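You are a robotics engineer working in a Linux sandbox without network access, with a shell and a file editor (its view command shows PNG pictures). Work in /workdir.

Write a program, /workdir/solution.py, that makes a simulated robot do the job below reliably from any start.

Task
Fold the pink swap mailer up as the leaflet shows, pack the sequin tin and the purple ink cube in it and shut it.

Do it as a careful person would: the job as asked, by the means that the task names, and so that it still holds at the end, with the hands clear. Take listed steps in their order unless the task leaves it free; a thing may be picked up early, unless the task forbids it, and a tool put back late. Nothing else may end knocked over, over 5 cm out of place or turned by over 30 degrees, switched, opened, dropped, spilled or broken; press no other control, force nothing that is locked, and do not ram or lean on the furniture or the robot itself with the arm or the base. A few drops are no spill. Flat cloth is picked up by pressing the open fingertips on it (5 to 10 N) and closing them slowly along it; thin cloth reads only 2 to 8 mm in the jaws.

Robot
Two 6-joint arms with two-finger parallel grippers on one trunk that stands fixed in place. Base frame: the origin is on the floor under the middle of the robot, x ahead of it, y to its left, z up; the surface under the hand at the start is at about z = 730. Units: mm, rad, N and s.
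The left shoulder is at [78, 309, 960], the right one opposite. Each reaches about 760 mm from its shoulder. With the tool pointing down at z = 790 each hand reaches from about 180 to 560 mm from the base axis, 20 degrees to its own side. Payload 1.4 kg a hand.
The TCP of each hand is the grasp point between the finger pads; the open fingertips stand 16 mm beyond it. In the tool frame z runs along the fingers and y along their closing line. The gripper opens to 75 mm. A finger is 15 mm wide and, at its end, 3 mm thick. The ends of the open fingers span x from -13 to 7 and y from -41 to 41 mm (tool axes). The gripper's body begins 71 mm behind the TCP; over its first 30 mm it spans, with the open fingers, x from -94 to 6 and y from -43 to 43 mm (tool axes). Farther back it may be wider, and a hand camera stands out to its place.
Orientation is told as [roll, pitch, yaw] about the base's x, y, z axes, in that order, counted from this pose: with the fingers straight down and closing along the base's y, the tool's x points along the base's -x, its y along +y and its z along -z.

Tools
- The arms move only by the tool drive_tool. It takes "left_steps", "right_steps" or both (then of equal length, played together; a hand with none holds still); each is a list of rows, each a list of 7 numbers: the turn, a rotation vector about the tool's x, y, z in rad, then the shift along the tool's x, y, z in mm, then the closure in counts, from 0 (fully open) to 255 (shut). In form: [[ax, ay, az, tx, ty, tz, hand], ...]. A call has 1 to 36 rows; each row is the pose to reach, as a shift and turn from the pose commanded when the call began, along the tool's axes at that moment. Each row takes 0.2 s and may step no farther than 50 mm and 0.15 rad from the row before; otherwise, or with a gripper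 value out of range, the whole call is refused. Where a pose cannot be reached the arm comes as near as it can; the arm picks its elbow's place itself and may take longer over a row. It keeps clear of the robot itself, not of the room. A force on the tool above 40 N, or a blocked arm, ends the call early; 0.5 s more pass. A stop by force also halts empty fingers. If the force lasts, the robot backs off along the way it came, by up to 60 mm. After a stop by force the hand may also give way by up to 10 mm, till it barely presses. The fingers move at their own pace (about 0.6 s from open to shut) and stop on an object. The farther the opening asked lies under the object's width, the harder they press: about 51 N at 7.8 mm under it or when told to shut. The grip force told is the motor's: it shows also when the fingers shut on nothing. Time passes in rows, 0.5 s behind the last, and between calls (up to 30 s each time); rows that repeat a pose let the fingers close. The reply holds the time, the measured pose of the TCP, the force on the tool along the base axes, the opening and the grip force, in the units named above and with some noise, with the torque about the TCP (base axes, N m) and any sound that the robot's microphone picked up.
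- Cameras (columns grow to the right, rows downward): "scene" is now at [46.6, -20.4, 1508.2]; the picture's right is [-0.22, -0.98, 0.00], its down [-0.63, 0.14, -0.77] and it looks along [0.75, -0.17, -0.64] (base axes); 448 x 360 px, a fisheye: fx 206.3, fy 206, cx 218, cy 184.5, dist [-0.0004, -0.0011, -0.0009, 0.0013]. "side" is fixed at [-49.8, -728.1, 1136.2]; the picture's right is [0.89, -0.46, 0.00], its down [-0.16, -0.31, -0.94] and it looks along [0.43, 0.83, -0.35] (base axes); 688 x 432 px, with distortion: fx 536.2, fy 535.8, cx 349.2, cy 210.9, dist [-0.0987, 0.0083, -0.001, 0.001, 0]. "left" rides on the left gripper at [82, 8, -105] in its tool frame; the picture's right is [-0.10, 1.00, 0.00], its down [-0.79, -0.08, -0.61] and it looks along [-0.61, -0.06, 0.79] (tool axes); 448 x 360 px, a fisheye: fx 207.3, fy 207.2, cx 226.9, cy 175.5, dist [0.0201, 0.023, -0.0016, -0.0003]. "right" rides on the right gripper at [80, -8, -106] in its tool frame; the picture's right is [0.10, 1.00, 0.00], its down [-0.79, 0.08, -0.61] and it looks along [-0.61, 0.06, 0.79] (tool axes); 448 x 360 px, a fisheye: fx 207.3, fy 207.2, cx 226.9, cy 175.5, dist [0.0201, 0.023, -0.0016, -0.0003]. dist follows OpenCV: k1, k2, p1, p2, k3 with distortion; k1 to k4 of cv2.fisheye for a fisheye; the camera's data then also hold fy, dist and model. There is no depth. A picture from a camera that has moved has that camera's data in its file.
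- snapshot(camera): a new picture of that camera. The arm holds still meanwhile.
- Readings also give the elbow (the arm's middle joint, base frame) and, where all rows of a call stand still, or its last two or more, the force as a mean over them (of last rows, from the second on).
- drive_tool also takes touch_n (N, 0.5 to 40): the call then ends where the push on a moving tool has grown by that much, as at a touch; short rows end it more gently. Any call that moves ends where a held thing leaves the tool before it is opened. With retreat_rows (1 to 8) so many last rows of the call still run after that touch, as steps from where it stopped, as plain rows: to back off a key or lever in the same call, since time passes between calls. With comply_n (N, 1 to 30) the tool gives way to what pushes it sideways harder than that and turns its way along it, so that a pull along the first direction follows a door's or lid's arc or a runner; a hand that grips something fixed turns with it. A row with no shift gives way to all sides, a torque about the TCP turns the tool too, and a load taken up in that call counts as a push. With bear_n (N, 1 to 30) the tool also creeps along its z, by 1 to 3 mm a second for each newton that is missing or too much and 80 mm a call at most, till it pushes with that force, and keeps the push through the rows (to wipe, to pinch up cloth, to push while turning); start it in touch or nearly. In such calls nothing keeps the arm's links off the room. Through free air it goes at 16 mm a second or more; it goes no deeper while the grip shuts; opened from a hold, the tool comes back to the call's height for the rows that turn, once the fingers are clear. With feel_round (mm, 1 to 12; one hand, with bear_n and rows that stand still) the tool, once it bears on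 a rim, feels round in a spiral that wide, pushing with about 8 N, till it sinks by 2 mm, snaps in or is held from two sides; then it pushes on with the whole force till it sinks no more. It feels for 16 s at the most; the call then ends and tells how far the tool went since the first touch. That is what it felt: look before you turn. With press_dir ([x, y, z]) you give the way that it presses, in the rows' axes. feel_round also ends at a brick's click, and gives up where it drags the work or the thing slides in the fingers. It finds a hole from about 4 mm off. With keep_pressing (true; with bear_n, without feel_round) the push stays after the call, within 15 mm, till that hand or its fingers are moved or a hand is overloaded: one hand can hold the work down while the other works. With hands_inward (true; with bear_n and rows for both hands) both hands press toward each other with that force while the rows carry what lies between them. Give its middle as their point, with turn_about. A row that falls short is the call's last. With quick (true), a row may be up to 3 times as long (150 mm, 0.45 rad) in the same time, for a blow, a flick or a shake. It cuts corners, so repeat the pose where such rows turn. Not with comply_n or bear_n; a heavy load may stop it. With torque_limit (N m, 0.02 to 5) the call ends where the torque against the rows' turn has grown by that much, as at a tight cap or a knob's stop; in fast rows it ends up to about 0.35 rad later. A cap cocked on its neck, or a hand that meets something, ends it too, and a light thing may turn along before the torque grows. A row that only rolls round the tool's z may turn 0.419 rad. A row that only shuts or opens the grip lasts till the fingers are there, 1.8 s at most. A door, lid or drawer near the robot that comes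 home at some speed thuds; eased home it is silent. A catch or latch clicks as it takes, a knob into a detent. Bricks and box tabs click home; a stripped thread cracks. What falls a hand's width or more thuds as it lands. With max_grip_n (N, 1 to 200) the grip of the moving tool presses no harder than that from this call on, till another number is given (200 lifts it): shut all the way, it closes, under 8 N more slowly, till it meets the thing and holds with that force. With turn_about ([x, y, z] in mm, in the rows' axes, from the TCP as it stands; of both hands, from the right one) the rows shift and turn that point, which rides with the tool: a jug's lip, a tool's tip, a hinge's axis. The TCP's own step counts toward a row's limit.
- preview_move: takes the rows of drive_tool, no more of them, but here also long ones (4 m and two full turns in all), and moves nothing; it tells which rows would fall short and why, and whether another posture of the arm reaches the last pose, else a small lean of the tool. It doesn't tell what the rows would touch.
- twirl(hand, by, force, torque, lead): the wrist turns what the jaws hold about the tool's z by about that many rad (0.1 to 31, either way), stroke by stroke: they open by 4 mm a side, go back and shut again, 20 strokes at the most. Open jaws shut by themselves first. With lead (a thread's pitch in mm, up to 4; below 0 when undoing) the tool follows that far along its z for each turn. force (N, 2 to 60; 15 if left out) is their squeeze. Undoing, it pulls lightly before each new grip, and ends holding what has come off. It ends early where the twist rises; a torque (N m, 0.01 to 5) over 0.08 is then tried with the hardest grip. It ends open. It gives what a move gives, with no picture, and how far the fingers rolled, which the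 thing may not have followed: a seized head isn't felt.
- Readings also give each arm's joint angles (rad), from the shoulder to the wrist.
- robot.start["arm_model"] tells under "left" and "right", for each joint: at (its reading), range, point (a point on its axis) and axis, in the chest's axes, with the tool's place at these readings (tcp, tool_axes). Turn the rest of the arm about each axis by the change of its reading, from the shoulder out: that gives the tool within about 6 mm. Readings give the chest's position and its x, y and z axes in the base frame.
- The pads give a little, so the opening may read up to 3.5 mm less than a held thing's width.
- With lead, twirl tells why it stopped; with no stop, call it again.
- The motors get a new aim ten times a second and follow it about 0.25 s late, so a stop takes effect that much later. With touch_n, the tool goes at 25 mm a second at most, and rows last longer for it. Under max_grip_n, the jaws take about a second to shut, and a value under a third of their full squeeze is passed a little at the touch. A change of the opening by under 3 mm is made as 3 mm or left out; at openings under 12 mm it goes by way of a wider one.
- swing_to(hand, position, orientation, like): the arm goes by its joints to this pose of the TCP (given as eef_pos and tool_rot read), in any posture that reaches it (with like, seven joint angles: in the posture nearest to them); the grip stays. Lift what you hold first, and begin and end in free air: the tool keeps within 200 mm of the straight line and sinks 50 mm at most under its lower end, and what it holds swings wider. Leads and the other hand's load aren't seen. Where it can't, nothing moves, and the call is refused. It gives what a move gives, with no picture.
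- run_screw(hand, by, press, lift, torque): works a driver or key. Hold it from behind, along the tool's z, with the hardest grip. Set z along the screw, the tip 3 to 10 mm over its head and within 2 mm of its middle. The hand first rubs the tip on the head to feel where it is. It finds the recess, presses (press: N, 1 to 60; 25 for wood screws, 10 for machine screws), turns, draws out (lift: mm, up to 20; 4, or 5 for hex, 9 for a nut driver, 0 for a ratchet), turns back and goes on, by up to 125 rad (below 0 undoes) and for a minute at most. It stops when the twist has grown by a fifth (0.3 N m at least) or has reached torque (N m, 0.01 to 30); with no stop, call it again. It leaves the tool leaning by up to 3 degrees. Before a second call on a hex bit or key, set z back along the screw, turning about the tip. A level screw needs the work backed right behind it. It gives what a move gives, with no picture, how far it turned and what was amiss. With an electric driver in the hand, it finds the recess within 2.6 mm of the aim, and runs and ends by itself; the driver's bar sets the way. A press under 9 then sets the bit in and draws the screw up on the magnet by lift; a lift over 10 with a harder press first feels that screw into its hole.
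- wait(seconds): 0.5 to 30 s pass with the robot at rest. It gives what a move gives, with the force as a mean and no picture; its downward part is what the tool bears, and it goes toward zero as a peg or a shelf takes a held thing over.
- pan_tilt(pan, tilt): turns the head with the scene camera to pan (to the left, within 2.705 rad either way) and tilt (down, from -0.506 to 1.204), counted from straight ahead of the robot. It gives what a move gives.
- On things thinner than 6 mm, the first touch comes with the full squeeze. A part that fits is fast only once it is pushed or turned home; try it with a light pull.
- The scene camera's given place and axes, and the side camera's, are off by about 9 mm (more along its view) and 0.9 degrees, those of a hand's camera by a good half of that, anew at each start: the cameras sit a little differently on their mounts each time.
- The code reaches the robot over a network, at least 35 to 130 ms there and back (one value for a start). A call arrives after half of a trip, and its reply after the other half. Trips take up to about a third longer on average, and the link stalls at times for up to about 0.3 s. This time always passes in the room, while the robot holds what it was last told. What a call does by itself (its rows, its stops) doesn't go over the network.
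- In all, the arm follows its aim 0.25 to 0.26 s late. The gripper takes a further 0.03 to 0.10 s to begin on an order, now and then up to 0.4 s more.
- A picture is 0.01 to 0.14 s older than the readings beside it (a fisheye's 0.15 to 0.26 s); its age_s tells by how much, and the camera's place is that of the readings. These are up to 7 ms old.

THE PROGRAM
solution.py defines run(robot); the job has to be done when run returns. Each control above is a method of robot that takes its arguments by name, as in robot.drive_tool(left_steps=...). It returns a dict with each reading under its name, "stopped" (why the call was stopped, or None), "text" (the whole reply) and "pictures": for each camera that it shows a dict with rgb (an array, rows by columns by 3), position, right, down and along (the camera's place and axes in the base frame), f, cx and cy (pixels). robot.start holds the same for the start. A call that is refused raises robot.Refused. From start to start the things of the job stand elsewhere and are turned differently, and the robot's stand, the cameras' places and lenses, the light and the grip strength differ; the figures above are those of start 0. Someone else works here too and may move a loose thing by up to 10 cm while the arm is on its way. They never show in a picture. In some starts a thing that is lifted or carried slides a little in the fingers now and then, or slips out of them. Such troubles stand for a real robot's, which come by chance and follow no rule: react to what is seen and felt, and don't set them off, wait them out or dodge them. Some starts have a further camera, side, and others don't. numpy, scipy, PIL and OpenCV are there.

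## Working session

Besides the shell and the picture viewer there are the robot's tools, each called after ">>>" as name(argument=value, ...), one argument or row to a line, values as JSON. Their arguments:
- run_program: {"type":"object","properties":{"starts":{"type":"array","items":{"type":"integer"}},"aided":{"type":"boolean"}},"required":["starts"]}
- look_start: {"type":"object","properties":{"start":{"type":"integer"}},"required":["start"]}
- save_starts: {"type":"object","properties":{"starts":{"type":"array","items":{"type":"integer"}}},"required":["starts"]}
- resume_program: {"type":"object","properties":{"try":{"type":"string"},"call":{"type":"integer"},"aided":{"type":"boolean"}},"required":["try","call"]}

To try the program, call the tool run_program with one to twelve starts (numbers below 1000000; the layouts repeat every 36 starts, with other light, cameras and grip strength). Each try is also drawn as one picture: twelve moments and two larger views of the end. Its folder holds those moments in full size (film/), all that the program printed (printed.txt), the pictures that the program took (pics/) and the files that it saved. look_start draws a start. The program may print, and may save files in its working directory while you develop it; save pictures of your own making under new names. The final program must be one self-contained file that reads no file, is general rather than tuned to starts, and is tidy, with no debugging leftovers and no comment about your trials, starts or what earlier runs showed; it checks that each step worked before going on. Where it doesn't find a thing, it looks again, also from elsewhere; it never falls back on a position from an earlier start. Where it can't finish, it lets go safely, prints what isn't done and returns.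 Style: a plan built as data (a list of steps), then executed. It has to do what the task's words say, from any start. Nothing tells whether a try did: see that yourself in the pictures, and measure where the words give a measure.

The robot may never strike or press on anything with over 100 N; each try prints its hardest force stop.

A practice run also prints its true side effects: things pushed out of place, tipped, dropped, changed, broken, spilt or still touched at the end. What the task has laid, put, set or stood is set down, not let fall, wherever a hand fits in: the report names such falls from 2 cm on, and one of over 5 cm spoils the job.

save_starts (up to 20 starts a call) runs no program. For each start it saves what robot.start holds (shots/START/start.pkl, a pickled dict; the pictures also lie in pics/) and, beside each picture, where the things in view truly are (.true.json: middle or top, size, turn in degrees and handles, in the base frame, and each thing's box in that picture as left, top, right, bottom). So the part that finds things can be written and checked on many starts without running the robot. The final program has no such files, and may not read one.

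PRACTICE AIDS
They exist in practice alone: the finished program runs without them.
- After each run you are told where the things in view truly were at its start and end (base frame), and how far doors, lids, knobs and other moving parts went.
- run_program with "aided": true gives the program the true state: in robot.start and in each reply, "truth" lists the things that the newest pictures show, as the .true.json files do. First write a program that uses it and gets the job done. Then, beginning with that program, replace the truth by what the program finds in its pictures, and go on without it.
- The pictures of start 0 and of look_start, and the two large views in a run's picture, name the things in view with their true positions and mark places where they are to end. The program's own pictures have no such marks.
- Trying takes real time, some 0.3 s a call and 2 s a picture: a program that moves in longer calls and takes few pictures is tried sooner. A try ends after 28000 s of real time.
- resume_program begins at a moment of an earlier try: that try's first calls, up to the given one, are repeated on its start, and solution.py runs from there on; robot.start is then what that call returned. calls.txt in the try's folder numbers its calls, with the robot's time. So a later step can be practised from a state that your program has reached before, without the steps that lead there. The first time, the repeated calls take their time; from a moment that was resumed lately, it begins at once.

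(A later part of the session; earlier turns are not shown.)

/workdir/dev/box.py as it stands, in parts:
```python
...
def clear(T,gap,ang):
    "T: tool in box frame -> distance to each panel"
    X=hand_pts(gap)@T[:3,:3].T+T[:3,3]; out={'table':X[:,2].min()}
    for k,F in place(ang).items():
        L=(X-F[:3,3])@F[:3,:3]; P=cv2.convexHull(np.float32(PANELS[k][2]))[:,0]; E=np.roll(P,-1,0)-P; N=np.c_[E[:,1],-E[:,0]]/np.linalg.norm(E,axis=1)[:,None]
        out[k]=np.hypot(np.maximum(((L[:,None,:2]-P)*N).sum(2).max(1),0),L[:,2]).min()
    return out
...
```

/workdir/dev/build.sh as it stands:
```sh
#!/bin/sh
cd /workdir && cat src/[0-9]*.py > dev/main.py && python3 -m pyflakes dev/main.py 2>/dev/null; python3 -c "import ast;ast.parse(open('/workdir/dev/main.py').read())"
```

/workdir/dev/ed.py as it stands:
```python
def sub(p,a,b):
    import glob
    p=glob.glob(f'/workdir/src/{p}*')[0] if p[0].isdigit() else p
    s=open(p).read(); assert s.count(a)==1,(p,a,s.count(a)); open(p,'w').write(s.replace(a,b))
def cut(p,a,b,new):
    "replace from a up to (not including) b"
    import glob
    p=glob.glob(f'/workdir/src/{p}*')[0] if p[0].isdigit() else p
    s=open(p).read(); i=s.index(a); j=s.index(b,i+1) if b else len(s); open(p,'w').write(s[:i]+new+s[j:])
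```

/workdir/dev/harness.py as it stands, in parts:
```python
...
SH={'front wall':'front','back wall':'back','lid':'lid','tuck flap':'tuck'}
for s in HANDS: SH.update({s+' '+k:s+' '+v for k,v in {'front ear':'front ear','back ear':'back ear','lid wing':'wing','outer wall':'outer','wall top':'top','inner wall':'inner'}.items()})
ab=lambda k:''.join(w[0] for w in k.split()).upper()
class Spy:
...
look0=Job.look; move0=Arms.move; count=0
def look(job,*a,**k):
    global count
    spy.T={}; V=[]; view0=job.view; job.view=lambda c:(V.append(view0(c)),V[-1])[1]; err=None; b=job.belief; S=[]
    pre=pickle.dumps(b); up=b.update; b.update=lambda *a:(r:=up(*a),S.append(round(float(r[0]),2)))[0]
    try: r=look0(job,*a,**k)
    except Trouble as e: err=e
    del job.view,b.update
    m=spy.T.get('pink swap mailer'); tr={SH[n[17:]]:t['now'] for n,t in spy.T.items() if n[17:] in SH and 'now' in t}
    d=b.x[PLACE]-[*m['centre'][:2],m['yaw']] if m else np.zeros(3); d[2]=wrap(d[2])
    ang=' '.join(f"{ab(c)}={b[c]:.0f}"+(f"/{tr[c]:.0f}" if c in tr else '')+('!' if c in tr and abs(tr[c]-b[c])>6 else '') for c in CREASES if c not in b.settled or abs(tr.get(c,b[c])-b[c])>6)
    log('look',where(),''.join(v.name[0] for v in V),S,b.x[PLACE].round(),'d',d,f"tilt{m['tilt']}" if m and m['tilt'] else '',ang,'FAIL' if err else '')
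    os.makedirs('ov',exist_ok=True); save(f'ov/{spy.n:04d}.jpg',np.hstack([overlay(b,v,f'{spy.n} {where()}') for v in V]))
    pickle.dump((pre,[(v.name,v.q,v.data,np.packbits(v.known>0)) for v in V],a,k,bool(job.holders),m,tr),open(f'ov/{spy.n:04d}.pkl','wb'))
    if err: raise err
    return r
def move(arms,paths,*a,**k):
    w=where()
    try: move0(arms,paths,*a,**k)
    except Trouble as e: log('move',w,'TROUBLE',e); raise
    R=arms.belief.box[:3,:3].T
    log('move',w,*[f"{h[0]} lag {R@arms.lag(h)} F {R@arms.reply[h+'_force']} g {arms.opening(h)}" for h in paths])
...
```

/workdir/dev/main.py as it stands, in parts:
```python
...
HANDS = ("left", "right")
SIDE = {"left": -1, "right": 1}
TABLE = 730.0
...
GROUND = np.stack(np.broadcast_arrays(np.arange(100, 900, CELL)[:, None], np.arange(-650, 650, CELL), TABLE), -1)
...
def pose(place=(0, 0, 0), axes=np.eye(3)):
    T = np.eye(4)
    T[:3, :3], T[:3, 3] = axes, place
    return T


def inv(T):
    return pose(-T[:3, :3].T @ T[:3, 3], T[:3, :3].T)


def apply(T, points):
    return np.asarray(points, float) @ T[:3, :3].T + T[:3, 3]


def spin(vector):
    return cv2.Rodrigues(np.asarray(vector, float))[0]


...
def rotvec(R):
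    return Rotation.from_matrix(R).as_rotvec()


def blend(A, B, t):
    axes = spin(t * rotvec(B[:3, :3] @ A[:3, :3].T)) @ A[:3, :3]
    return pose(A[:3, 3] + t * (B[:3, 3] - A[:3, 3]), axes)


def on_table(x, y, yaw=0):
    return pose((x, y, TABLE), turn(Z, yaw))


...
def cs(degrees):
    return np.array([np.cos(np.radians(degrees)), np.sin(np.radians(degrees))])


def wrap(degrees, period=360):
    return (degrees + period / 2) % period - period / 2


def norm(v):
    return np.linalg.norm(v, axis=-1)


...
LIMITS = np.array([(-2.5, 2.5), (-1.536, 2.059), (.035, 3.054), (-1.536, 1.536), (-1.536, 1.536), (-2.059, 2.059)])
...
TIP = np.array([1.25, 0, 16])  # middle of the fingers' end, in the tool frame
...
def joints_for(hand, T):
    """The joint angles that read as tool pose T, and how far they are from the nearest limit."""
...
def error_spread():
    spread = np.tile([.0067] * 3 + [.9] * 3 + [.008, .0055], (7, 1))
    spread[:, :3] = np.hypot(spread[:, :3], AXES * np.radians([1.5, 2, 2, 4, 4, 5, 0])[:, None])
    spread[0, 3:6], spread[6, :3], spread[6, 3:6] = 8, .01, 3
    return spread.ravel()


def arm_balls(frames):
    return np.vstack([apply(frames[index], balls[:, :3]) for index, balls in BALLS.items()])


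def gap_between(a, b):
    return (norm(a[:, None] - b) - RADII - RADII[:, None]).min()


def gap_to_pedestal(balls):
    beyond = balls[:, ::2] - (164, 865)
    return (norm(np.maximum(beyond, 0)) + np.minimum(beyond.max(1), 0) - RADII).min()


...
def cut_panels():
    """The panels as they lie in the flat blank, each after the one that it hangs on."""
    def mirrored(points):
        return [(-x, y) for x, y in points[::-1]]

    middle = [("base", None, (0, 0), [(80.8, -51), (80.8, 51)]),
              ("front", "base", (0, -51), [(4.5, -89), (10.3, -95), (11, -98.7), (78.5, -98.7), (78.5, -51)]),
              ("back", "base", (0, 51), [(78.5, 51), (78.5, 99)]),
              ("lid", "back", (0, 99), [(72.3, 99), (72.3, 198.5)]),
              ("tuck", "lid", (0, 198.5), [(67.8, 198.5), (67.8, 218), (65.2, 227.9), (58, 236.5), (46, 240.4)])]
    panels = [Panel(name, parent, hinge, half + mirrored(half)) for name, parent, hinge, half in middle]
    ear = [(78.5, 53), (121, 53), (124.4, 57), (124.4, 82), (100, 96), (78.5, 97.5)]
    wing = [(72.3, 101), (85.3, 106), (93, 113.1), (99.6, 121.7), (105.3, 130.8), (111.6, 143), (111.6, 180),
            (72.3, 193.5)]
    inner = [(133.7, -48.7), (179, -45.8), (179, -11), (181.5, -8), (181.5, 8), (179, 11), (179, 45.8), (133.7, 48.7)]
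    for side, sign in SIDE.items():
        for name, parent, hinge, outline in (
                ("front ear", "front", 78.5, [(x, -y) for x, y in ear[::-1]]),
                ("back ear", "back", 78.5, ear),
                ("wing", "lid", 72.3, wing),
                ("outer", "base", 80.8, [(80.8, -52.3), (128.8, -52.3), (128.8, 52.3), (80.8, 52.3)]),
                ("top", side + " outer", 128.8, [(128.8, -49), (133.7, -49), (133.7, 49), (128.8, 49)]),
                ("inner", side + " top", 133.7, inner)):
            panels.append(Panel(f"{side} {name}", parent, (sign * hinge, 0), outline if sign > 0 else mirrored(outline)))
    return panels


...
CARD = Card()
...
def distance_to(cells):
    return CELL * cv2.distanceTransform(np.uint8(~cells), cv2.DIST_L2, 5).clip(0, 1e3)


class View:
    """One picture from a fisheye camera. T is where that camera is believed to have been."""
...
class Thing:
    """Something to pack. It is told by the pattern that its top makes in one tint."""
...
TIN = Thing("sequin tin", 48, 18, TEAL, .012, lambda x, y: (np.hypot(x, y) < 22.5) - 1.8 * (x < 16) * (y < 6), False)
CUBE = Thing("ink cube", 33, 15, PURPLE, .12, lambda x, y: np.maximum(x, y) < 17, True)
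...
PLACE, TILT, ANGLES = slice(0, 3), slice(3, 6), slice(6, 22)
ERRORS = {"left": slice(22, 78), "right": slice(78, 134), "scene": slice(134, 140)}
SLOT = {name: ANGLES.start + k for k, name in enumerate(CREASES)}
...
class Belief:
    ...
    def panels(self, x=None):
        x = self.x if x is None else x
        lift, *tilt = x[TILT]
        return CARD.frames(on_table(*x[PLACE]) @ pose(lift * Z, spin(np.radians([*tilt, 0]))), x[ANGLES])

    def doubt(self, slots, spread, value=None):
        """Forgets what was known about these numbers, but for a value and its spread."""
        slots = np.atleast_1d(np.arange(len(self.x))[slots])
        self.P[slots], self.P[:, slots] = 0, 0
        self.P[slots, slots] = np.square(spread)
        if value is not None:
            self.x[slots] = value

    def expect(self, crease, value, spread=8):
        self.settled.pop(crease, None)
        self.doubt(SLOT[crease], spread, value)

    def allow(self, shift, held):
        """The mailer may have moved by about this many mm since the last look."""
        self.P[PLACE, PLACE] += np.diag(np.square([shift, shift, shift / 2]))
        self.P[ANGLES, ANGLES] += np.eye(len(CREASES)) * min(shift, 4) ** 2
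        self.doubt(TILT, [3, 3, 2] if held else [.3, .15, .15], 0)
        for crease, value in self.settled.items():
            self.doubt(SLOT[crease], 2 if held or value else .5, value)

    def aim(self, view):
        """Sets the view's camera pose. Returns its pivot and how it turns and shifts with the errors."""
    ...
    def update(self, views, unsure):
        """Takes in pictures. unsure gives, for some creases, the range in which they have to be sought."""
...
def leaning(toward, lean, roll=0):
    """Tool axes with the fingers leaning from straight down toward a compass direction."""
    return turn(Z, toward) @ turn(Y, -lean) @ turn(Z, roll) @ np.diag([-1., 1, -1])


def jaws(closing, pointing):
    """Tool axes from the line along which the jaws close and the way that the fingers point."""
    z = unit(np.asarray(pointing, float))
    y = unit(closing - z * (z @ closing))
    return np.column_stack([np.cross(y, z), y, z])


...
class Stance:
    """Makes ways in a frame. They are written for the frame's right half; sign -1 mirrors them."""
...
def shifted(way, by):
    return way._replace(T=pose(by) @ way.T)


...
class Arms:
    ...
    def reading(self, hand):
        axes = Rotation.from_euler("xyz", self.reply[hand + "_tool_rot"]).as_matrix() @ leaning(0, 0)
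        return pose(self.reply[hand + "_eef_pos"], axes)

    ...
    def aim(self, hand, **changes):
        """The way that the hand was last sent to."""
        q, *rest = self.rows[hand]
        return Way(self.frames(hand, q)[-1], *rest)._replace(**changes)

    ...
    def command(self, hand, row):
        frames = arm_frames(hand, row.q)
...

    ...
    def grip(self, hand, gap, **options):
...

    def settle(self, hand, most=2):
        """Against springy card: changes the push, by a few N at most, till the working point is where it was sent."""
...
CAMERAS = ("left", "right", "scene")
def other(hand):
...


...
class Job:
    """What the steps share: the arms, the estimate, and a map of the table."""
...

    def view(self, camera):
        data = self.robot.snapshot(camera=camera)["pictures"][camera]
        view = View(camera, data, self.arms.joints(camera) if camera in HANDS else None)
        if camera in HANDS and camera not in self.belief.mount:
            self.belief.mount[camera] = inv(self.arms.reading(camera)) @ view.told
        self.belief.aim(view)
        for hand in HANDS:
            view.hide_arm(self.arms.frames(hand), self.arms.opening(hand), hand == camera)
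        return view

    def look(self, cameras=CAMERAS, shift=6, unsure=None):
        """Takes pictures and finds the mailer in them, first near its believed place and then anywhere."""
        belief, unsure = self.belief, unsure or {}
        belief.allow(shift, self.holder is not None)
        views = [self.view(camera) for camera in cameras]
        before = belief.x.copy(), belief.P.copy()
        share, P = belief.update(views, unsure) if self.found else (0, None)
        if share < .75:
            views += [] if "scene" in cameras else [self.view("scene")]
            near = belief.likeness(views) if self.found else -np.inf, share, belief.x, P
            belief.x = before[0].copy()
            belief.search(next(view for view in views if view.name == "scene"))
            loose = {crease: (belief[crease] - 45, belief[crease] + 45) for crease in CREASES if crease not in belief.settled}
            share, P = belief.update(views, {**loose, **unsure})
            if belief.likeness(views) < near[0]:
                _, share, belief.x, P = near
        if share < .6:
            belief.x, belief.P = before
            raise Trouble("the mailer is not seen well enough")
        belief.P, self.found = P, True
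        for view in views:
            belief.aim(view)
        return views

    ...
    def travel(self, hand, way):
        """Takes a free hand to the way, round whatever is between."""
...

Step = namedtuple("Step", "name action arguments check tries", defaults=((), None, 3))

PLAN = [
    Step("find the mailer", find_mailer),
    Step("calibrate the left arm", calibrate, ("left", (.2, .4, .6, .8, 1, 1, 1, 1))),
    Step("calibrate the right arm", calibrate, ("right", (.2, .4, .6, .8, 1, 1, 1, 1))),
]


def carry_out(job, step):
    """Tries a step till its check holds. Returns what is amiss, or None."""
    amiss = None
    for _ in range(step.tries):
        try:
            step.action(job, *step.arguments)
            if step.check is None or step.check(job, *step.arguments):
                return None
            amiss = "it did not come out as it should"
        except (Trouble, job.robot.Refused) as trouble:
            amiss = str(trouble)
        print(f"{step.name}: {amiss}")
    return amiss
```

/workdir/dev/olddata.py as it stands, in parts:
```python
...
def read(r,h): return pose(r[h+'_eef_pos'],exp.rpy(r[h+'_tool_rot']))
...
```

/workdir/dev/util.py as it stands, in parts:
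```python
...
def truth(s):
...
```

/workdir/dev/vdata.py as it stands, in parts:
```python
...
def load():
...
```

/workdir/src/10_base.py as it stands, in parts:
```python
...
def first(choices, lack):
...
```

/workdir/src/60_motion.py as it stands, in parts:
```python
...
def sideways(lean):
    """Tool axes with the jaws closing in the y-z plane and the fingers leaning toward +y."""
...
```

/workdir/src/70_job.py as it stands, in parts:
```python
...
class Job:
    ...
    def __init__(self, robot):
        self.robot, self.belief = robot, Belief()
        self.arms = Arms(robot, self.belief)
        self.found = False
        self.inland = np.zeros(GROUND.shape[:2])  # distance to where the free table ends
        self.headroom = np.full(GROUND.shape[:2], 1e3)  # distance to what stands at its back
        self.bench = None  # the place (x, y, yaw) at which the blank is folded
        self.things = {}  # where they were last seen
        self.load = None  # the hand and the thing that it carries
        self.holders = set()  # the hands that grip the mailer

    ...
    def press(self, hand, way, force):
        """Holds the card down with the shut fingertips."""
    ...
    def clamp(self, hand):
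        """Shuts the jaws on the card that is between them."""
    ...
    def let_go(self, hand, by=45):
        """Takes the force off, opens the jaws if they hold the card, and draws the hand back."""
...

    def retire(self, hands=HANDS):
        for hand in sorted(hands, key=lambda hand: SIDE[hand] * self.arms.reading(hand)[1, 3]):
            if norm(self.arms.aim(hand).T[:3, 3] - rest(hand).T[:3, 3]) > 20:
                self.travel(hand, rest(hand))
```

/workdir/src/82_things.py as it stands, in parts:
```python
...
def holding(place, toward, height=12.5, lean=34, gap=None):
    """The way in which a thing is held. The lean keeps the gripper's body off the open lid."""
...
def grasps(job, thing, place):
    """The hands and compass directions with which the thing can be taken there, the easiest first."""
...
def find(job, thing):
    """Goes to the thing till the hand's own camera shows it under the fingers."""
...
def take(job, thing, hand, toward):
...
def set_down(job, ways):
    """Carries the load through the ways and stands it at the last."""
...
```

```bash
cd /workdir && cat > src/84_walls.py <<'E'
# ---------------------------------------------------------------- steps: the front and back walls
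# The blank lies with its lid to the left. The left hand lifts it, the right hand holds it down.

def springiness(angle, length):
    """The torque, in N mm, with which a crease of that length resists at that angle."""
    return (20 + .75 * angle) * length / 157


def hold_down(job, y):
    job.press("right", job.stance()((0, y, 3), leaning(70, 38)), 20)


def pry_tuck(job):
    """Lifts the tuck's end with the side of a fingertip, so that it comes to rest a little off the table."""
    def pad(angle, reach=141, pinch=0, lift=0):
        force = lift * cs(angle + 90) - pinch * cs(angle)
        return job.stance()((0, *(reach * cs(angle) + (99.4, 0))), sideways(-2), TIP + 18.5 * Y, (0, *force), gap=37.5)

    hold_down(job, 62)
    job.travel("left", pad(8, 149))
    job.look(["left"], shift=2)
    job.arms.move({"left": [pad(0, 147), pad(0, 147, 0, -3), pad(0, 141, 4, -3)]}, speed=40)
    job.arms.move({"left": [pad(angle, 141, 4, .45) for angle in (0, 3, 10, 20, 30, 40, 48)]}, speed=100)
    job.arms.move({"left": [pad(48), pad(45, 165), pad(24, 175)]})
    job.look(HANDS, lid=(0, 30))


def by_tuck(at, front, back, lid, tuck, pull=0, gap=None):
    """The way that holds the tuck while the creases are at these angles and the front wall lies flat."""
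    *slopes, slope = np.cumsum([front, back, lid, tuck])
    point = cs(np.r_[slopes, slope]) @ (102, 48, 99.5, 10) + (-51, .75)
    return at((0, *point), sideways(slope - 90), force=(0, *pull * cs(slope + 8)), gap=gap)


def take_tuck(job):
    if "left" in job.holders:
        return
    job.look()
    for _ in range(5):
        if "lid" not in job.belief.settled and job.belief.point("tuck", (0, 240, 0))[2] > TABLE + 5:
            break
        pry_tuck(job)
    scoop = [job.stance()((0, y, z), sideways(-55), TIP + 25 * Y, gap=50) for y, z in ((265, 15), (250, 3), (220, 3))]
    job.travel("left", scoop[0])
    job.arms.move({"left": scoop[1:]}, speed=50)
    job.belief.expect(lid=10, tuck=24)
    job.clamp("left")
    job.let_go("right", 20)


def crease_front(job):
    """Tilts the whole blank up by its tuck while the front wall is held down."""
    take_tuck(job)
    at = job.stance()
    hold_down(job, -70)
    job.arms.move({"left": [by_tuck(at, *shape) for shape in
                            ((5, 12, 12, 10), (30, 8, 5, 0, 2), (45, 8, 5, 0, 3), (58, 8, 3, 0, 4))]})
    job.arms.wait(8)
    job.arms.move({"left": [by_tuck(at, 45, 10, 8, 0), by_tuck(at, 33, 15, 8, 0)]})
    job.let_go("right", 60)
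    job.arms.move({"left": [by_tuck(at, 12, 15, 12, 8), by_tuck(at, 0, 5, 15, 15)]})
    job.belief.expect(back=3, lid=20, tuck=12)
    job.look(["right", "scene"], front=(0, 45))


def crease_back(job):
    take_tuck(job)
    at = job.stance()
    hold_down(job, 10)
    job.arms.move({"left": [by_tuck(at, 0, *shape) for shape in
                            ((30, 12, 0, 2), (55, 12, 0, 3), (72, 12, -5, 4), (88, 12, -12, 4))]})
    job.arms.move({"left": [by_tuck(at, 0, 70, 10, -5), by_tuck(at, 0, 42, 12, 0)]})
    job.let_go("left", 60)
    job.let_go("right")
    job.belief.expect(lid=16, tuck=0)
    job.look(back=(10, 60))


def raise_back(job):
    """Bends the back wall far past upright and keeps it there, so that it springs back to upright."""
    at = job.stance()

    def behind(angle, reach=38, push=None):
        push = springiness(angle, 157) / reach if push is None else push
        point = reach * cs(angle) - 3 * cs(angle + 90) + (51, 1)
        return at((58, *point), sideways(-np.interp(angle, (60, 130), (58, 35))), force=(0, *push * cs(angle + 90)))

    start = job.belief["back"]
    job.press("right", at((64, -40, 3), sideways(52)), 12)
    job.travel("left", at((58, 215, 22), sideways(-58), gap=0))
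    job.arms.move({"left": [behind(start - 9, 55, 0)] + [behind(angle) for angle in np.linspace(start + 10, 140, 7)]})
    job.arms.move({"left": [behind(152, push=6), behind(155, push=11)]})
    job.arms.wait(20)
    job.arms.move({"left": [behind(145), behind(120, push=1), behind(90, push=0), behind(65, 70, 0)]}, speed=70)
    job.let_go("left")
    job.let_go("right")
    job.belief.expect(lid=2)
    job.look(back=(65, 120), left_back_ear=(-50, 5), right_back_ear=(-50, 5))


def pinch(at, x, point, slope, slant, gap=None, force=(0, 0)):
    """The way that grips a panel which rises at that slope in the y-z plane, from its free edge and slanting inward."""
    along, inward = cs(slant)
    return at((x, *point), jaws(np.r_[0, cs(slope + 90)], -np.r_[inward, along * cs(slope)]), force=(0, *force), gap=gap)


def turn_mailer(job):
    """Takes the mailer by its front wall and turns that toward the robot."""
    def wall(angle, reach, frame=job.belief.box, lean=None, gap=0):
        axes = sideways(90 - angle if lean is None else lean)
        return Stance(frame)((68, *(reach * cs(180 - angle) + (-51, 1))), axes, TIP - gap / 2 * Y, gap=gap)

    start, goal = max(job.belief["front"] - 30, 2), job.station + (-10, 0, 20)
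    job.retire(["left"])
    job.travel("right", wall(start + 15, 75, lean=55, gap=34))
    job.arms.move({"right": [wall(start, 58, lean=55, gap=34), wall(start + 2, 33, lean=55, gap=34), wall(35, 24)]}, speed=40)
    job.clamp("right")
    job.arms.move({"right": [wall(55, 24), wall(80, 24)]
                   + [wall(90, 24, blend(job.belief.box, on_table(*goal), t)) for t in np.linspace(.15, 1, 6)]}, speed=60)
    job.arms.wait(4)
    job.arms.move({"right": [wall(angle, 24, on_table(*goal)) for angle in (70, 52)]})
    job.let_go("right", 55)
    job.belief.x[PLACE] = goal
    job.look(shift=12, front=(25, 70), back=(75, 105))


E
cat > src/86_sides.py <<'E'
# ---------------------------------------------------------------- steps: the ears and side walls
# From here on the front wall faces the robot. Each hand works on its own side while the other holds on.

def hold_front(job, hand):
    """Takes the front wall, stands it upright and brings the mailer to its station."""
    if job.holders == {hand}:
        return
    job.release()
    job.look()
    locked = "front" in job.belief.settled
    x, depth, slant = (45, 24, 40) if locked else (60, 24, 35)

    def wall(angle, reach, frame=None, **more):
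        at = Stance(job.belief.box if frame is None else frame, SIDE[hand])
        return pinch(at, x, reach * cs(180 - angle) + (-51, 1), 180 - angle, slant, **more)

    job.travel(hand, wall(max(job.belief["front"], 55), 75, gap=40))
    job.look([hand], shift=2)
    angle = max(job.belief["front"], 55)
    job.travel(hand, wall(angle, 65, gap=40))
    job.arms.move({hand: [wall(angle, depth)]})
    job.clamp(hand)
    job.arms.move({hand: [wall(max(angle, 75), depth), wall(89 if locked else 91, depth, on_table(*job.station), force=(0, -1))]},
                  speed=50)
    job.belief.x[PLACE], job.belief.x[SLOT["front"]] = job.station, 88
    job.look(HANDS)


def fold_ear(job, hand, wall):
    hold_front(job, other(hand))
    ear, at, aft = f"{hand} {wall} ear", job.stance(hand), 1 if wall == "back" else -1
    up, inward = (np.r_[0, cs(job.belief[wall] + more) * (aft, 1)] for more in (0, 90))

    def behind(angle, off=3, push=1):
        along, ahead = (cs(angle + more) @ [X, inward] for more in (0, 90))
        axes = leaning(130 + .42 * max(angle, 0), 35)
        if wall == "back":
            axes = leaning(np.interp(angle, (45, 90, 120, 150), (177, 172, 158, 130)), np.interp(angle, (90, 150), (50, 35)), -105)
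        return at((78.5, 51 * aft, 1) + 17 * up + 36 * along - off * ahead, axes,
                  force=push * ahead * springiness(max(angle, 0), 45) / 36, gap=0)

    start = job.belief[ear]
    job.travel(hand, behind(start - 5, 18, 0))
    job.arms.move({hand: [behind(angle) for angle in np.linspace(start, 145, 7)]}, speed=70, hold=12)
    job.arms.move({hand: [behind(angle, 6, 0) for angle in (120, 90, 60, 30)]})
    job.belief.expect(**{ear: 82})
    job.travel(hand, at((150, -20, 55), leaning(170, 40)))
    job.look(HANDS, **{ear: (40, 120)})


def straighten_back(job, hand):
    """The side wall locks only if the back wall stands upright."""
    def behind(y, push=0):
        return job.stance(hand)((74, y, 28), leaning(180, 52, -105), force=-push * Y, gap=0)

    for push in (1.5, 3):
        if job.belief["back"] < 85:
            job.travel(hand, behind(80))
            job.arms.move({hand: [behind(58), behind(52, push)]}, speed=40, hold=15)
            job.arms.move({hand: [behind(60), behind(80)]}, speed=40)
            job.look(HANDS)


def roll_side(job, hand):
    """Raises the side wall, rolls it over the ears and presses its tab home."""
    holder, arms = other(hand), job.arms
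    hold_front(job, holder)
    straighten_back(job, hand)
    outer, top, inner = (f"{hand} {part}" for part in ("outer", "top", "inner"))

    def finger(x, z, lean, gap, which=0, force=(0, 0), y=0, slant=28):
        """which is 1 for the inner fingertip at (x, z), -1 for the outer one and 0 for their middle."""
        (c, s), (along, aft) = cs(lean), cs(slant)
        return job.stance(hand)((x, y, z), jaws(np.array([-c, 0, s]), (-s * along, aft, -c * along)),
                                np.array([5, which * gap / 2, 16]), (force[0], 0, force[1]), gap)

    if job.belief[outer] < 20:
        held = arms.aim(holder)
        job.travel(hand, finger(215, 25, 50, 0, y=-12, slant=10))
        arms.move({holder: [shifted(held, 30 * Z)._replace(force=0 * Z)]}, speed=60)
        arms.move({hand: [finger(x, 5, 50, 0, y=-12, slant=10) for x in (200, 166)]})
        arms.move({holder: [held], hand: [finger(165, 22, 50, 0, y=-12, slant=15)]}, speed=60)
    else:
        job.travel(hand, finger(160, 40, 50, 0, y=-12, slant=20))
    job.belief.expect(**{outer: 88, top: 10, inner: 6})
    arms.move({hand: [finger(*row, y=-12) for row in ((150, 50, 50, 0, 0, (-.3, .3)), (125, 72, 50, 0, 0, (-.5, .2)),
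                                                      (100, 82, 50, 20, 1, (-.8, 0)), (75, 80, 50, 30, 1, (-.8, -.5)))]}, speed=70)
    job.look([hand], shift=3)
    clicks = arms.clicks
    job.belief.expect(**{top: 90, inner: 60})
    arms.move({hand: [finger(62, 72, 30, 30, 1, (-1.5, -.7)), finger(54, 58, 0, 33, 1, (-1.5, -1.5)),
                      finger(54, 48, 0, 33, 1, (-.5, -2.5))]}, speed=40, hold=10)
    arms.move({hand: [finger(83, 33, 0, 30, -1, (0, -2.5)), finger(82, 22, 0, 26, -1, (0, -1.5)),
                      finger(82, 7, 0, 26, -1, (0, -1))]}, speed=30, hold=20)
    job.holders.add(hand)
    arms.move({hand: [finger(82, 7, 0, 15, -1), finger(78.5, 7, 0, 3)]}, speed=30, hold=3)
    arms.grip(hand, 3, 6)
    arms.move({hand: [finger(78.5, 5, 0, 3, 0, (0, -14))]}, hold=5)
    job.let_go(hand, 70)
    if arms.clicks > clicks:
        job.belief.settled.update(dict.fromkeys([outer, top, inner, hand + " front ear", hand + " back ear", "front", "back"], 89))
        job.look(HANDS)
    else:
        job.look(**{outer: (30, 90), top: (20, 90), inner: (20, 90)})


E
cat > src/88_lid.py <<'E'
# ---------------------------------------------------------------- steps: the lid

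def on_lid(lid, reach=99.5, tuck=0, beyond=0):
    """The point (y, z) that far along the lid and then that far along the tuck, for those crease angles."""
    return cs(np.cumsum([89, lid, tuck])) @ (48, reach, beyond) + (51, .75)


def fold_wing(job, hand):
    holder, arms, wing = other(hand), job.arms, hand + " wing"
    job.release()
    job.look()

    def on_tuck(reach, gap=None, x=45):
        return pinch(job.stance(holder), x, on_lid(0, reach), 89, 35, gap)

    def behind(angle, off=4, push=1):
        along, ahead = (cs(angle + more) @ [X, -Y] for more in (0, 90))
        axes = leaning(np.interp(angle, (0, 90, 160), (165, 140, 120)), np.interp(angle, (0, 90, 160), (30, 35, 55)))
        return job.stance(hand)(np.r_[72.3, on_lid(0, 70)] + 31 * along - off * ahead, axes,
                                force=push * ahead * springiness(angle, 92) / 31, gap=0)

    job.travel(holder, on_tuck(165, 50, 80))
    job.look([holder], shift=2)
    arms.move({holder: [on_tuck(160, 50, 80), on_tuck(85)]})
    job.clamp(holder)
    job.belief.expect(lid=2, tuck=0)
    start = job.belief[wing]
    job.travel(hand, behind(start, 22, 0))
    sweep = [behind(angle) for angle in np.linspace(start, 150, 6)]
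    arms.move({hand: sweep, holder: [arms.aim(holder, force=-.6 * way.force - 2 * Z) for way in sweep]}, speed=60, hold=25)
    arms.move({hand: [behind(angle, 7, 0) for angle in (120, 90, 60, 30)], holder: [arms.aim(holder, force=0 * Z)]})
    job.let_go(hand)
    job.let_go(holder, 90)
    job.look(**{wing: (60, 130)})


def fold_tuck(job):
    """Takes the tuck and turns it about its crease, while the lid gives way backward."""
    hold_front(job, "left")
    at, arms, lid, tuck = job.stance(), job.arms, job.belief["lid"], job.belief["tuck"]

    def held(lid, tuck, gap=0, beyond=20, x=15, push=0):
        push *= (springiness(tuck, 135) + springiness(-lid, 144) * (lid < -3) + 15 * cs(lid)[1]) / 99.5
        return pinch(at, x, on_lid(lid, 99.5, tuck, beyond), 89 + lid + tuck, 35, gap, push * cs(lid))

    job.travel("right", held(lid, tuck, 40, 62, 45))
    arms.move({"right": [held(lid, tuck, 40)]})
    job.clamp("right")
    shapes = [shape for shape in ((0, 20), (-10, 50), (-20, 80), (-35, 110), (-50, 132)) if shape[1] > tuck]
    arms.move({"right": [held(*shape, push=1) for shape in shapes], "left": [arms.aim("left", force=-X - 3 * Z)]})
    arms.wait(12)
    arms.move({"right": [held(-25, 95), held(0, 76)], "left": [arms.aim("left", force=-Z)]})
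    job.let_go("right", 55)
    job.look(lid=(-35, 5), tuck=(50, 105))


def pack(job, thing, x):
    job.release()
    place = find(job, thing)
    hand, toward = first(grasps(job, thing, place), f"the {thing.name} cannot be taken")
    take(job, thing, hand, toward)

    def inside(x, y, height):
        return holding(apply(job.belief.box, (x, y, 0)), job.belief.x[2] + 90, height)

    job.arms.move({hand: [holding(place, toward, 27), inside(150 * SIDE[hand], -20, 27)]})
    job.look([hand, "scene"])
    set_down(job, [inside(130 * SIDE[hand], -24, 74), inside(x, -20, 74), inside(x, -14, 50), inside(x, -3, 14)])
    job.arms.move({hand: [inside(x, -12, 45), inside(x, -45, 90)]})


def shut(job):
    """Straddles the tuck's crease, leads the tuck in behind the front wall and presses the lid down."""
    hold_front(job, "left")
    at, arms, lid = job.stance(), job.arms, job.belief["lid"]

    def astride(point, which, gap, lean, force=(0, 0)):
        axes = pinch(over_table, 0, (0, 0), lean + 90, 35).T[:3, :3]
        return at((20, *point), axes, np.array([6.5, which * gap / 2, 16]), (0, *force), gap)

    def on_tuck(lid, tuck, beyond, gap, lean, down=0, ahead=0):
        point = on_lid(lid, 99.5, tuck, beyond) - cs(179 + lid + tuck)
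        return astride(point, 1, gap, lean, ahead * cs(179 + lid) - down * cs(89 + lid))

    job.travel("right", on_tuck(lid, 30, 70, 70, 20))
    arms.move({"right": [on_tuck(lid, 30, 40, 70, 5), on_tuck(lid, 60, 32, 60, 0)]})
    arms.move({"right": [on_tuck(lid, 76, 32, 50, 0), on_tuck(-5, 90, 32, 42, 0, .8), on_tuck(5, 105, 32, 36, 0, 1.5)]}, speed=40)
    job.let_go("left", 90)
    for row in ((25, 115, 28, 32, 0), (45, 115, 27, 32, 8), (60, 115, 26, 32, 22), (73, 115, 25, 32, 33)):
        arms.move({"right": [on_tuck(*row, .5, .5)]}, speed=40)
        arms.settle("right")
    arms.move({"right": [astride(on_lid(lid, reach) + (0, 1), -1, gap, 18, (0, -push))
                         for lid, reach, gap, push in ((73, 70, 62, .7), (88, 70, 66, 1), (91, 80, 66, 4))]}, speed=30)
    job.let_go("right", 70)
    job.belief.expect(tuck=88)
    job.look(lid=(0, 92))


E
python3 - <<'E'
import sys; sys.path.insert(0,'/workdir/dev')
from ed import *
cut('50','    def expect(','    def allow(','''    def expect(self, spread=8, **angles):
        for crease, value in angles.items():
            self.settled.pop(crease, None)
            self.doubt(SLOT[crease], spread, value)

''')
sub('50','    def doubt(','''    def point(self, panel, flat):
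        return apply(self.panels()[CARD.names.index(panel)], flat)

    def doubt(''')
cut('70','    def look(',"        views = [self.view(camera)",'''    def look(self, cameras=CAMERAS, shift=6, **unsure):
        """Takes pictures and finds the mailer in them, first near its believed place and then anywhere."""
        belief = self.belief
        for crease, (low, high) in unsure.items():
            belief.expect((high - low) / 5, **{crease: (low + high) / 2})
        belief.allow(shift, bool(self.holders))
''')
sub('70','    def view(self','''    def stance(self, side="right"):
        return Stance(self.belief.box, SIDE[side])

    def view(self''')
sub('70','''        self.bench = None  # the place (x, y, yaw) at which the blank is folded
''','''        self.bench = self.station = None  # the mailer's place (x, y, yaw) while it is flat, and afterwards
''')
sub('70','''    def retire(''','''    def release(self):
        for hand in sorted(self.holders):
            self.let_go(hand, 70)
        self.retire()

    def retire(''')
sub('80','''-8, 3])
''','''-8, 3])
    job.station = np.array([max(job.bench[0], 408) + 12, 0, -90])
''')
import re
for f in ('30_card','86_sides','88_lid'):
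    p=f'/workdir/src/{f}.py'; s=open(p).read()
    for a,b in (('"front ear"','"front_ear"'),('"back ear"','"back_ear"'),('side + " ','side + "_'),('{side} {name}','{side}_{name}'),('{hand} {wall} ear','{hand}_{wall}_ear'),('{hand} {part}','{hand}_{part}'),('" front ear"','"_front_ear"'),('" back ear"','"_back_ear"'),('" wing"','"_wing"')): s=s.replace(a,b)
    open(p,'w').write(s)
h='/workdir/dev/harness.py'
sub(h,"s+' '+v for","(s+' '+v).replace(' ','_') for"); sub(h,"k.split())","k.split('_'))")
cut('99','Step = named','def carry_out','''Step = namedtuple("Step", "name action arguments check tries", defaults=((), None, 3))


def bent(crease, least):
    return lambda job: job.belief[crease] >= least


def locked(side):
    return lambda job: job.belief.settled.get(side + "_inner", 0) > 0


def turned(job):
    return abs(wrap(job.belief.x[2] + 90)) < 35


PLAN = [
    Step("find the mailer", find_mailer),
    Step("calibrate the left arm", calibrate, ("left", (.2, .4, .6, .8, 1))),
    Step("calibrate the right arm", calibrate, ("right", (.2, .4, .6, .8, 1))),
    Step("choose a place to work", choose_bench),
    Step("stand the ink cube aside", put_aside, (CUBE,)),
    Step("stand the sequin tin aside", put_aside, (TIN,)),
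    Step("lay the blank out", lay_out),
    Step("calibrate the left arm at the bench", calibrate, ("left", (1, 1, 1, 1))),
    Step("calibrate the right arm at the bench", calibrate, ("right", (1, 1, 1, 1))),
    Step("crease the front wall", crease_front, (), bent("front", 11), 5),
    Step("crease the back wall", crease_back, (), bent("back", 22)),
    Step("raise the back wall", raise_back, (), bent("back", 86)),
    Step("raise the front wall and turn it to the robot", turn_mailer, (), turned),
    Step("fold the right back ear in", fold_ear, ("right", "back"), bent("right_back_ear", 65)),
    Step("fold the right front ear in", fold_ear, ("right", "front"), bent("right_front_ear", 65)),
    Step("roll the right side wall over and lock it", roll_side, ("right",), locked("right")),
    Step("fold the left back ear in", fold_ear, ("left", "back"), bent("left_back_ear", 65)),
    Step("fold the left front ear in", fold_ear, ("left", "front"), bent("left_front_ear", 65)),
    Step("roll the left side wall over and lock it", roll_side, ("left",), locked("left")),
    Step("fold the right wing", fold_wing, ("right",), bent("right_wing", 86)),
    Step("fold the left wing", fold_wing, ("left",), bent("left_wing", 86)),
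    Step("fold the tuck flap", fold_tuck, (), bent("tuck", 62)),
    Step("pack the sequin tin", pack, (TIN, 25)),
    Step("pack the ink cube", pack, (CUBE, -30)),
    Step("shut the lid", shut, (), bent("lid", 85)),
]


''')
sub('99','step.check(job, *step.arguments)','step.check(job)')
E
sh dev/build.sh
cat > dev/dry.py <<'E'
"""kinematic dry run of the whole plan: perfect looks, no physics"""
import sys,traceback; sys.path.insert(0,'/workdir/dev')
from viz import *
import main,pickle
class Mock:
    class Refused(Exception): pass
    def __init__(s,st):
        s.start=dict(st); s.r={k:v for k,v in st.items() if k!='pictures'}; s.r['stopped']=None; s.n=0; s.rows=0
        s.T={h:pose(st[h+'_eef_pos'],Rotation.from_euler('xyz',st[h+'_tool_rot']).as_matrix()@leaning(0,0)) for h in HANDS}
    def drive_tool(s,**k):
        s.n+=1
        for h in HANDS:
            if h+'_steps' in k:
                r=np.vstack([np.zeros(7),k[h+'_steps']]); d=np.diff(r,axis=0); n=len(d)
                assert norm(d[:,3:6]).max()<50 and max(norm(rotvec(spin(a[:3]).T@spin(b[:3]))) for a,b in zip(r,r[1:]))<.15,'step too long'
                s.T[h]=s.T[h]@pose(r[-1,3:6],spin(r[-1,:3])); s.r[h+'_eef_pos']=s.T[h][:3,3]; s.r[h+'_tool_rot']=Rotation.from_matrix(s.T[h][:3,:3]@leaning(0,0).T).as_euler('xyz')
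                s.r[h+'_finger_gap']=max(75-r[-1,6]/3.4,33 if k.get('max_grip_n')==15 else 1)
        s.rows+=n
        return dict(s.r,heard='click')
    def wait(s,**k): return dict(s.r)
    pan_tilt=wait
REST=dict(front=18,back=34,lid=4)
def dry(st,bench=None,verbose=False,seed=0):
    T=truth(st); robot=Mock(pickle.load(open(f'/workdir/shots/{st}/start.pkl','rb'))); job=Job(robot); b=job.belief; m=T['pink swap mailer']; pics=[0]
    rng=np.random.default_rng(st+100*seed)
    for h in HANDS:
        b.mount[h]=inv(job.arms.reading(h))@View(h,robot.start['pictures'][h]).told; b.x[ERRORS[h]]=rng.normal(size=56)*error_spread()*.75*(seed>0)
    b.x[PLACE]=*m['centre'][:2],m['yaw']; job.found=True
    for t,n in ((TIN,'sequin tin'),(CUBE,'purple ink cube')): job.things[t]=np.array([*T[n]['centre'][:2],T[n]['yaw']])
    def look(cameras=CAMERAS,shift=0,**u):
        pics[0]+=len(cameras)
        for c,(lo,hi) in u.items(): b.expect(**{c:90 if (c,hi)==('lid',92) else (lo+hi)/2})
        return [type('V',(),dict(told=np.eye(4)))]
    job.look=look; job.view=lambda c:pics.__setitem__(0,pics[0]+1)
    edge={27:360,32:340,24:320}.get(st,230); far={20:595,28:595,30:600}.get(st,edge+450)
    def survey(c):
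        job.inland=distance_to(~((GROUND[...,0]>edge)&(GROUND[...,1]>{8:-340,20:-340}.get(st,-500))&(GROUND[...,1]<400))); job.headroom=distance_to((GROUND[...,0]>far)&(abs(GROUND[...,1])<170))
    job.survey=survey; main.camera_mount=lambda v,m,g:b.mount['left']; Thing.sightings=lambda t,v,c:iter([(.9,job.things[t])])
    worst={}; drive0=job.arms.drive
    def drive(rows,*a,**k):
        for h,line in rows.items():
            for r in line:
                F=job.arms.command(h,r); q,room=joints_for(h,F[-1]); j=np.minimum(q-LIMITS[:,0],LIMITS[:,1]-q).argmin(); B=arm_balls(F)
                worst[h[0]]=min(worst.get(h[0],(9,0)),(round(float(room),2),int(j)))
                worst['ped']=min(worst.get('ped',999),int(gap_to_pedestal(B)))
                if len(rows)==1: worst['arms']=min(worst.get('arms',999),int(gap_between(B,arm_balls(job.arms.command(other(h),job.arms.rows[other(h)])))))
        drive0(rows,*a,**k)
    job.arms.drive=drive
    for k,step in enumerate(PLAN):
        worst.clear()
        try: step.action(job,*step.arguments)
        except (Trouble,AssertionError) as e:
            print(st,'FAIL',k,step.name,e,[f'{f.name}:{f.lineno}' for f in traceback.extract_tb(e.__traceback__)[1:3]]); return
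        if verbose: print(k,step.name,worst,robot.n,pics)
if __name__=='__main__':
    a=sys.argv[1:]
    for s in eval(a[0]): dry(s,verbose='v' in a,seed=int(a[1]))
E
time python3 dev/dry.py [8] 0 v
```

```text
0 find the mailer {'l': (0.25, 3), 'ped': 114, 'arms': 242, 'r': (0.23, 3)} 2 [0]
1 calibrate the left arm {'l': (0.36, 2), 'ped': 58, 'arms': 206} 8 [5]
2 calibrate the right arm {'r': (0.47, 3), 'ped': 53, 'arms': 187} 14 [10]
3 choose a place to work {} 14 [10]
4 stand the ink cube aside {'l': (0.47, 3), 'ped': 89, 'arms': 467} 23 [11]
5 stand the sequin tin aside {'r': (0.3, 2), 'ped': 28, 'arms': 465} 32 [12]
6 lay the blank out {'l': (0.54, 3), 'ped': 34, 'arms': 77, 'r': (0.54, 3)} 41 [19]
7 calibrate the left arm at the bench {'l': (0.21, 5), 'ped': 52, 'arms': 82} 46 [23]
8 calibrate the right arm at the bench {'r': (0.47, 3), 'ped': 83, 'arms': 166} 51 [27]
9 crease the front wall {'r': (0.53, 3), 'ped': 94, 'arms': 98, 'l': (0.3, 3)} 67 [35]
10 crease the back wall {'r': (0.85, 2), 'ped': 95, 'arms': 39, 'l': (0.22, 3)} 75 [38]
11 raise the back wall {'r': (0.64, 4), 'ped': 80, 'arms': 77, 'l': (0.46, 3)} 83 [41]
12 raise the front wall and turn it to the robot {'l': (0.47, 3), 'ped': 72, 'arms': 213, 'r': (0.33, 5)} 92 [44]
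13 fold the right back ear in {'r': (0.44, 2), 'ped': 24, 'arms': 46, 'l': (0.5, 2)} 102 [52]
14 fold the right front ear in {'r': (0.53, 2), 'ped': 41, 'arms': 48} 106 [54]
15 roll the right side wall over and lock it {'r': (0.64, 2), 'ped': 68, 'arms': 33, 'l': (0.99, 2)} 119 [57]
16 fold the left back ear in {'l': (0.47, 3), 'ped': 77, 'arms': 47, 'r': (0.47, 3)} 133 [65]
17 fold the left front ear in {'l': (0.53, 2), 'ped': 50, 'arms': 50} 137 [67]
18 roll the left side wall over and lock it {'l': (0.63, 2), 'ped': 64, 'arms': 49, 'r': (0.86, 2)} 150 [70]
19 fold the right wing {'r': (0.47, 3), 'ped': 74, 'arms': 65, 'l': (0.35, 3)} 166 [77]
20 fold the left wing {'r': (0.4, 3), 'ped': 104, 'arms': 73, 'l': (0.37, 3)} 179 [84]
21 fold the tuck flap {'l': (0.47, 3), 'ped': 40, 'arms': 17, 'r': (0.09, 3)} 194 [93]
22 pack the sequin tin {'l': (0.47, 3), 'ped': 29, 'arms': 66, 'r': (0.24, 3)} 208 [96]
23 pack the ink cube {'r': (0.47, 3), 'ped': 47, 'arms': 288, 'l': (0.52, 3)} 218 [99]
24 shut the lid {'l': (0.47, 3), 'ped': 64, 'arms': 50, 'r': (0.49, 3)} 240 [108]/workdir/dev/main.py:1079: RuntimeWarning: divide by zero encountered in scalar divide
  shift *= min(1, 130 / norm(shift))

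real	0m12.255s
user	0m12.050s
sys	0m0.100s
```

```bash
cd /workdir && sed -i 's|shift \*= min(1, 130 / norm(shift))|shift /= max(1, norm(shift) / 130)|' src/80_setup.py && sh dev/build.sh && (python3 dev/dry.py "range(18)" 1 > /tmp/d1 2>&1 & python3 dev/dry.py "range(18,36)" 1 > /tmp/d2 2>&1; wait); cat /tmp/d1 /tmp/d2
cat > solution.py <<'E'
import sys; sys.path.insert(0,'/workdir/dev')
import harness
def run(robot): harness.run(robot)
E
```

```text
1 FAIL 19 fold the right wing an arm would come too near the robot itself ['fold_wing:1433', 'move:787']
3 FAIL 5 stand the sequin tin aside an arm would come too near the robot itself ['put_aside:1167', 'set_down:1147']
4 FAIL 21 fold the tuck flap the right hand cannot reach there ['fold_tuck:1453', 'move:785']
8 FAIL 19 fold the right wing an arm would come too near the robot itself ['fold_wing:1433', 'move:787']
13 FAIL 21 fold the tuck flap an arm would come too near the robot itself ['fold_tuck:1455', 'move:787']
20 FAIL 15 roll the right side wall over and lock it an arm would come too near the robot itself ['roll_side:1390', 'move:787']
21 FAIL 5 stand the sequin tin aside an arm would come too near the robot itself ['put_aside:1167', 'set_down:1147']
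23 FAIL 18 roll the left side wall over and lock it an arm would come too near the robot itself ['roll_side:1390', 'move:787']
24 FAIL 21 fold the tuck flap an arm would come too near the robot itself ['fold_tuck:1455', 'move:787']
26 FAIL 21 fold the tuck flap an arm would come too near the robot itself ['fold_tuck:1455', 'move:787']
28 FAIL 21 fold the tuck flap an arm would come too near the robot itself ['fold_tuck:1455', 'move:787']
34 FAIL 4 stand the ink cube aside the left hand cannot reach there ['put_aside:1167', 'set_down:1147']
```

>>> run_program(
  starts=[0],
  aided=true,
)

```text
start 0: the program ran to its end; ended at 302 s after 179 calls; force stops 0; side effects: none; picture: runs/061_start0/film.png
truly, at the start (base frame, mm): pink swap mailer middle [412.0, -37.0, 731.0], turned 48.0 degrees; sequin tin middle [276.0, -311.0, 739.0], turned 41.0 degrees; pink swap mailer inside top [409.0, -35.0, 732.0], turned 48.0 degrees; purple ink cube middle [468.0, 210.0, 739.0], turned -111.0 degrees; pink swap mailer left front ear middle [399.0, -161.0, 731.0], turned to -0.0 degrees (shut 90.0, open 0.0); pink swap mailer left inner wall middle [307.0, -153.0, 731.0], turned to -0.0 degrees (shut 90.0, open 0.0); pink swap mailer left wall top middle [324.0, -134.0, 731.0], turned to -0.0 degrees (shut 90.0, open 0.0); pink swap mailer left outer wall middle [342.0, -115.0, 731.0], turned to -0.0 degrees (shut 90.0, open 0.0); teal pennant middle [282.0, 485.0, 738.0], turned -90.0 degrees; purple pennant middle [352.0, 460.0, 738.0], turned -90.0 degrees; pink swap mailer front wall middle [468.0, -87.0, 731.0], turned to 0.0 degrees (shut 90.0, open 0.0); pink swap mailer left back ear middle [291.0, -62.0, 731.0], turned to 0.0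 degrees (shut 90.0, open 0.0); yellow pennant middle [352.0, 535.0, 738.0], turned -90.0 degrees; pink pennant middle [282.0, 585.0, 738.0], turned -90.0 degrees; beige release board middle [387.0, 532.0, 732.0], turned -90.0 degrees; letter r sticker middle [422.0, 485.0, 738.0], turned -90.0 degrees
truly, at the end (base frame, mm): pink swap mailer middle [374.0, -47.0, 731.0], turned 9.0 degrees; sequin tin middle [276.0, -311.0, 739.0], turned 41.0 degrees; pink swap mailer inside top [373.0, -43.0, 732.0], turned 9.0 degrees; purple ink cube middle [523.0, 291.0, 739.0], turned -109.0 degrees; pink swap mailer right front ear middle [484.0, -101.0, 741.0], turned to -0.0 degrees (shut 90.0, open 0.0); pink swap mailer right outer wall middle [477.0, -30.0, 731.0], turned to 0.4 degrees (shut 90.0, open 0.0); pink swap mailer front wall middle [386.0, -118.0, 741.0], turned to 25.9 degrees (shut 90.0, open 0.0); pink swap mailer right wall top middle [503.0, -26.0, 731.0], turned to -0.0 degrees (shut 90.0, open 0.0); pink swap mailer right inner wall middle [529.0, -22.0, 732.0], turned to -0.0 degrees (shut 90.0, open 0.0); pink swap mailer right back ear middle [463.0, 29.0, 752.0], turned to -10.5 degrees (shut 90.0, open 0.0); pink swap mailer back wall middle [365.0, 9.0, 754.0], turned to 75.0 degrees (shut 90.0, open 0.0); pink swap mailer right lid wing middle [451.0, 39.0, 828.0], turned to 0.0 degrees (shut 90.0, open 0.0); pink swap mailer lid middle [362.0, 24.0, 827.0], turned to 5.5 degrees (shut 90.0, open 0.0); pink swap mailer left front ear middle [286.0, -133.0, 741.0], turned to 0.1 degrees (shut 90.0, open 0.0); pink swap mailer left outer wall middle [270.0, -64.0, 731.0], turned to 0.3 degrees (shut 90.0, open 0.0); pink swap mailer left back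 ear middle [265.0, -3.0, 752.0], turned to -10.5 degrees (shut 90.0, open 0.0)
truly, parts that move: pink swap mailer left front ear turns from 90 (shut) to 0 (open) degrees: -0 at the start, -0 to 0.1 on the way, 0.1 at the end; pink swap mailer left inner wall turns from 90 (shut) to 0 (open) degrees: -0 at the start, -0 to -0 on the way, -0 at the end; pink swap mailer left wall top turns from 90 (shut) to 0 (open) degrees: -0 at the start, -0 to -0 on the way, -0 at the end; pink swap mailer left outer wall turns from 90 (shut) to 0 (open) degrees: -0 at the start, -0 to 0.6 on the way, 0.3 at the end; pink swap mailer front wall turns from 90 (shut) to 0 (open) degrees: 0 at the start, 0 to 60.2 on the way, 25.9 at the end; pink swap mailer left back ear turns from 90 (shut) to 0 (open) degrees: 0 at the start, -23.5 to 0 on the way, -10.5 at the end; pink swap mailer right outer wall turns from 90 (shut) to 0 (open) degrees: -0 at the start, -0 to 0.6 on the way, 0.4 at the end; pink swap mailer right back ear turns from 90 (shut) to 0 (open) degrees: 0 at the start, -23.5 to 0 on the way, -10.5 at the end
173 raise the front wall and turn it to the robot: the right hand has missed the card
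176 raise the front wall and turn it to the robot: the right hand has missed the card
179 raise the front wall and turn it to the robot: the right hand has missed the card
FAILED 12 raise the front wall and turn it to the robot
```

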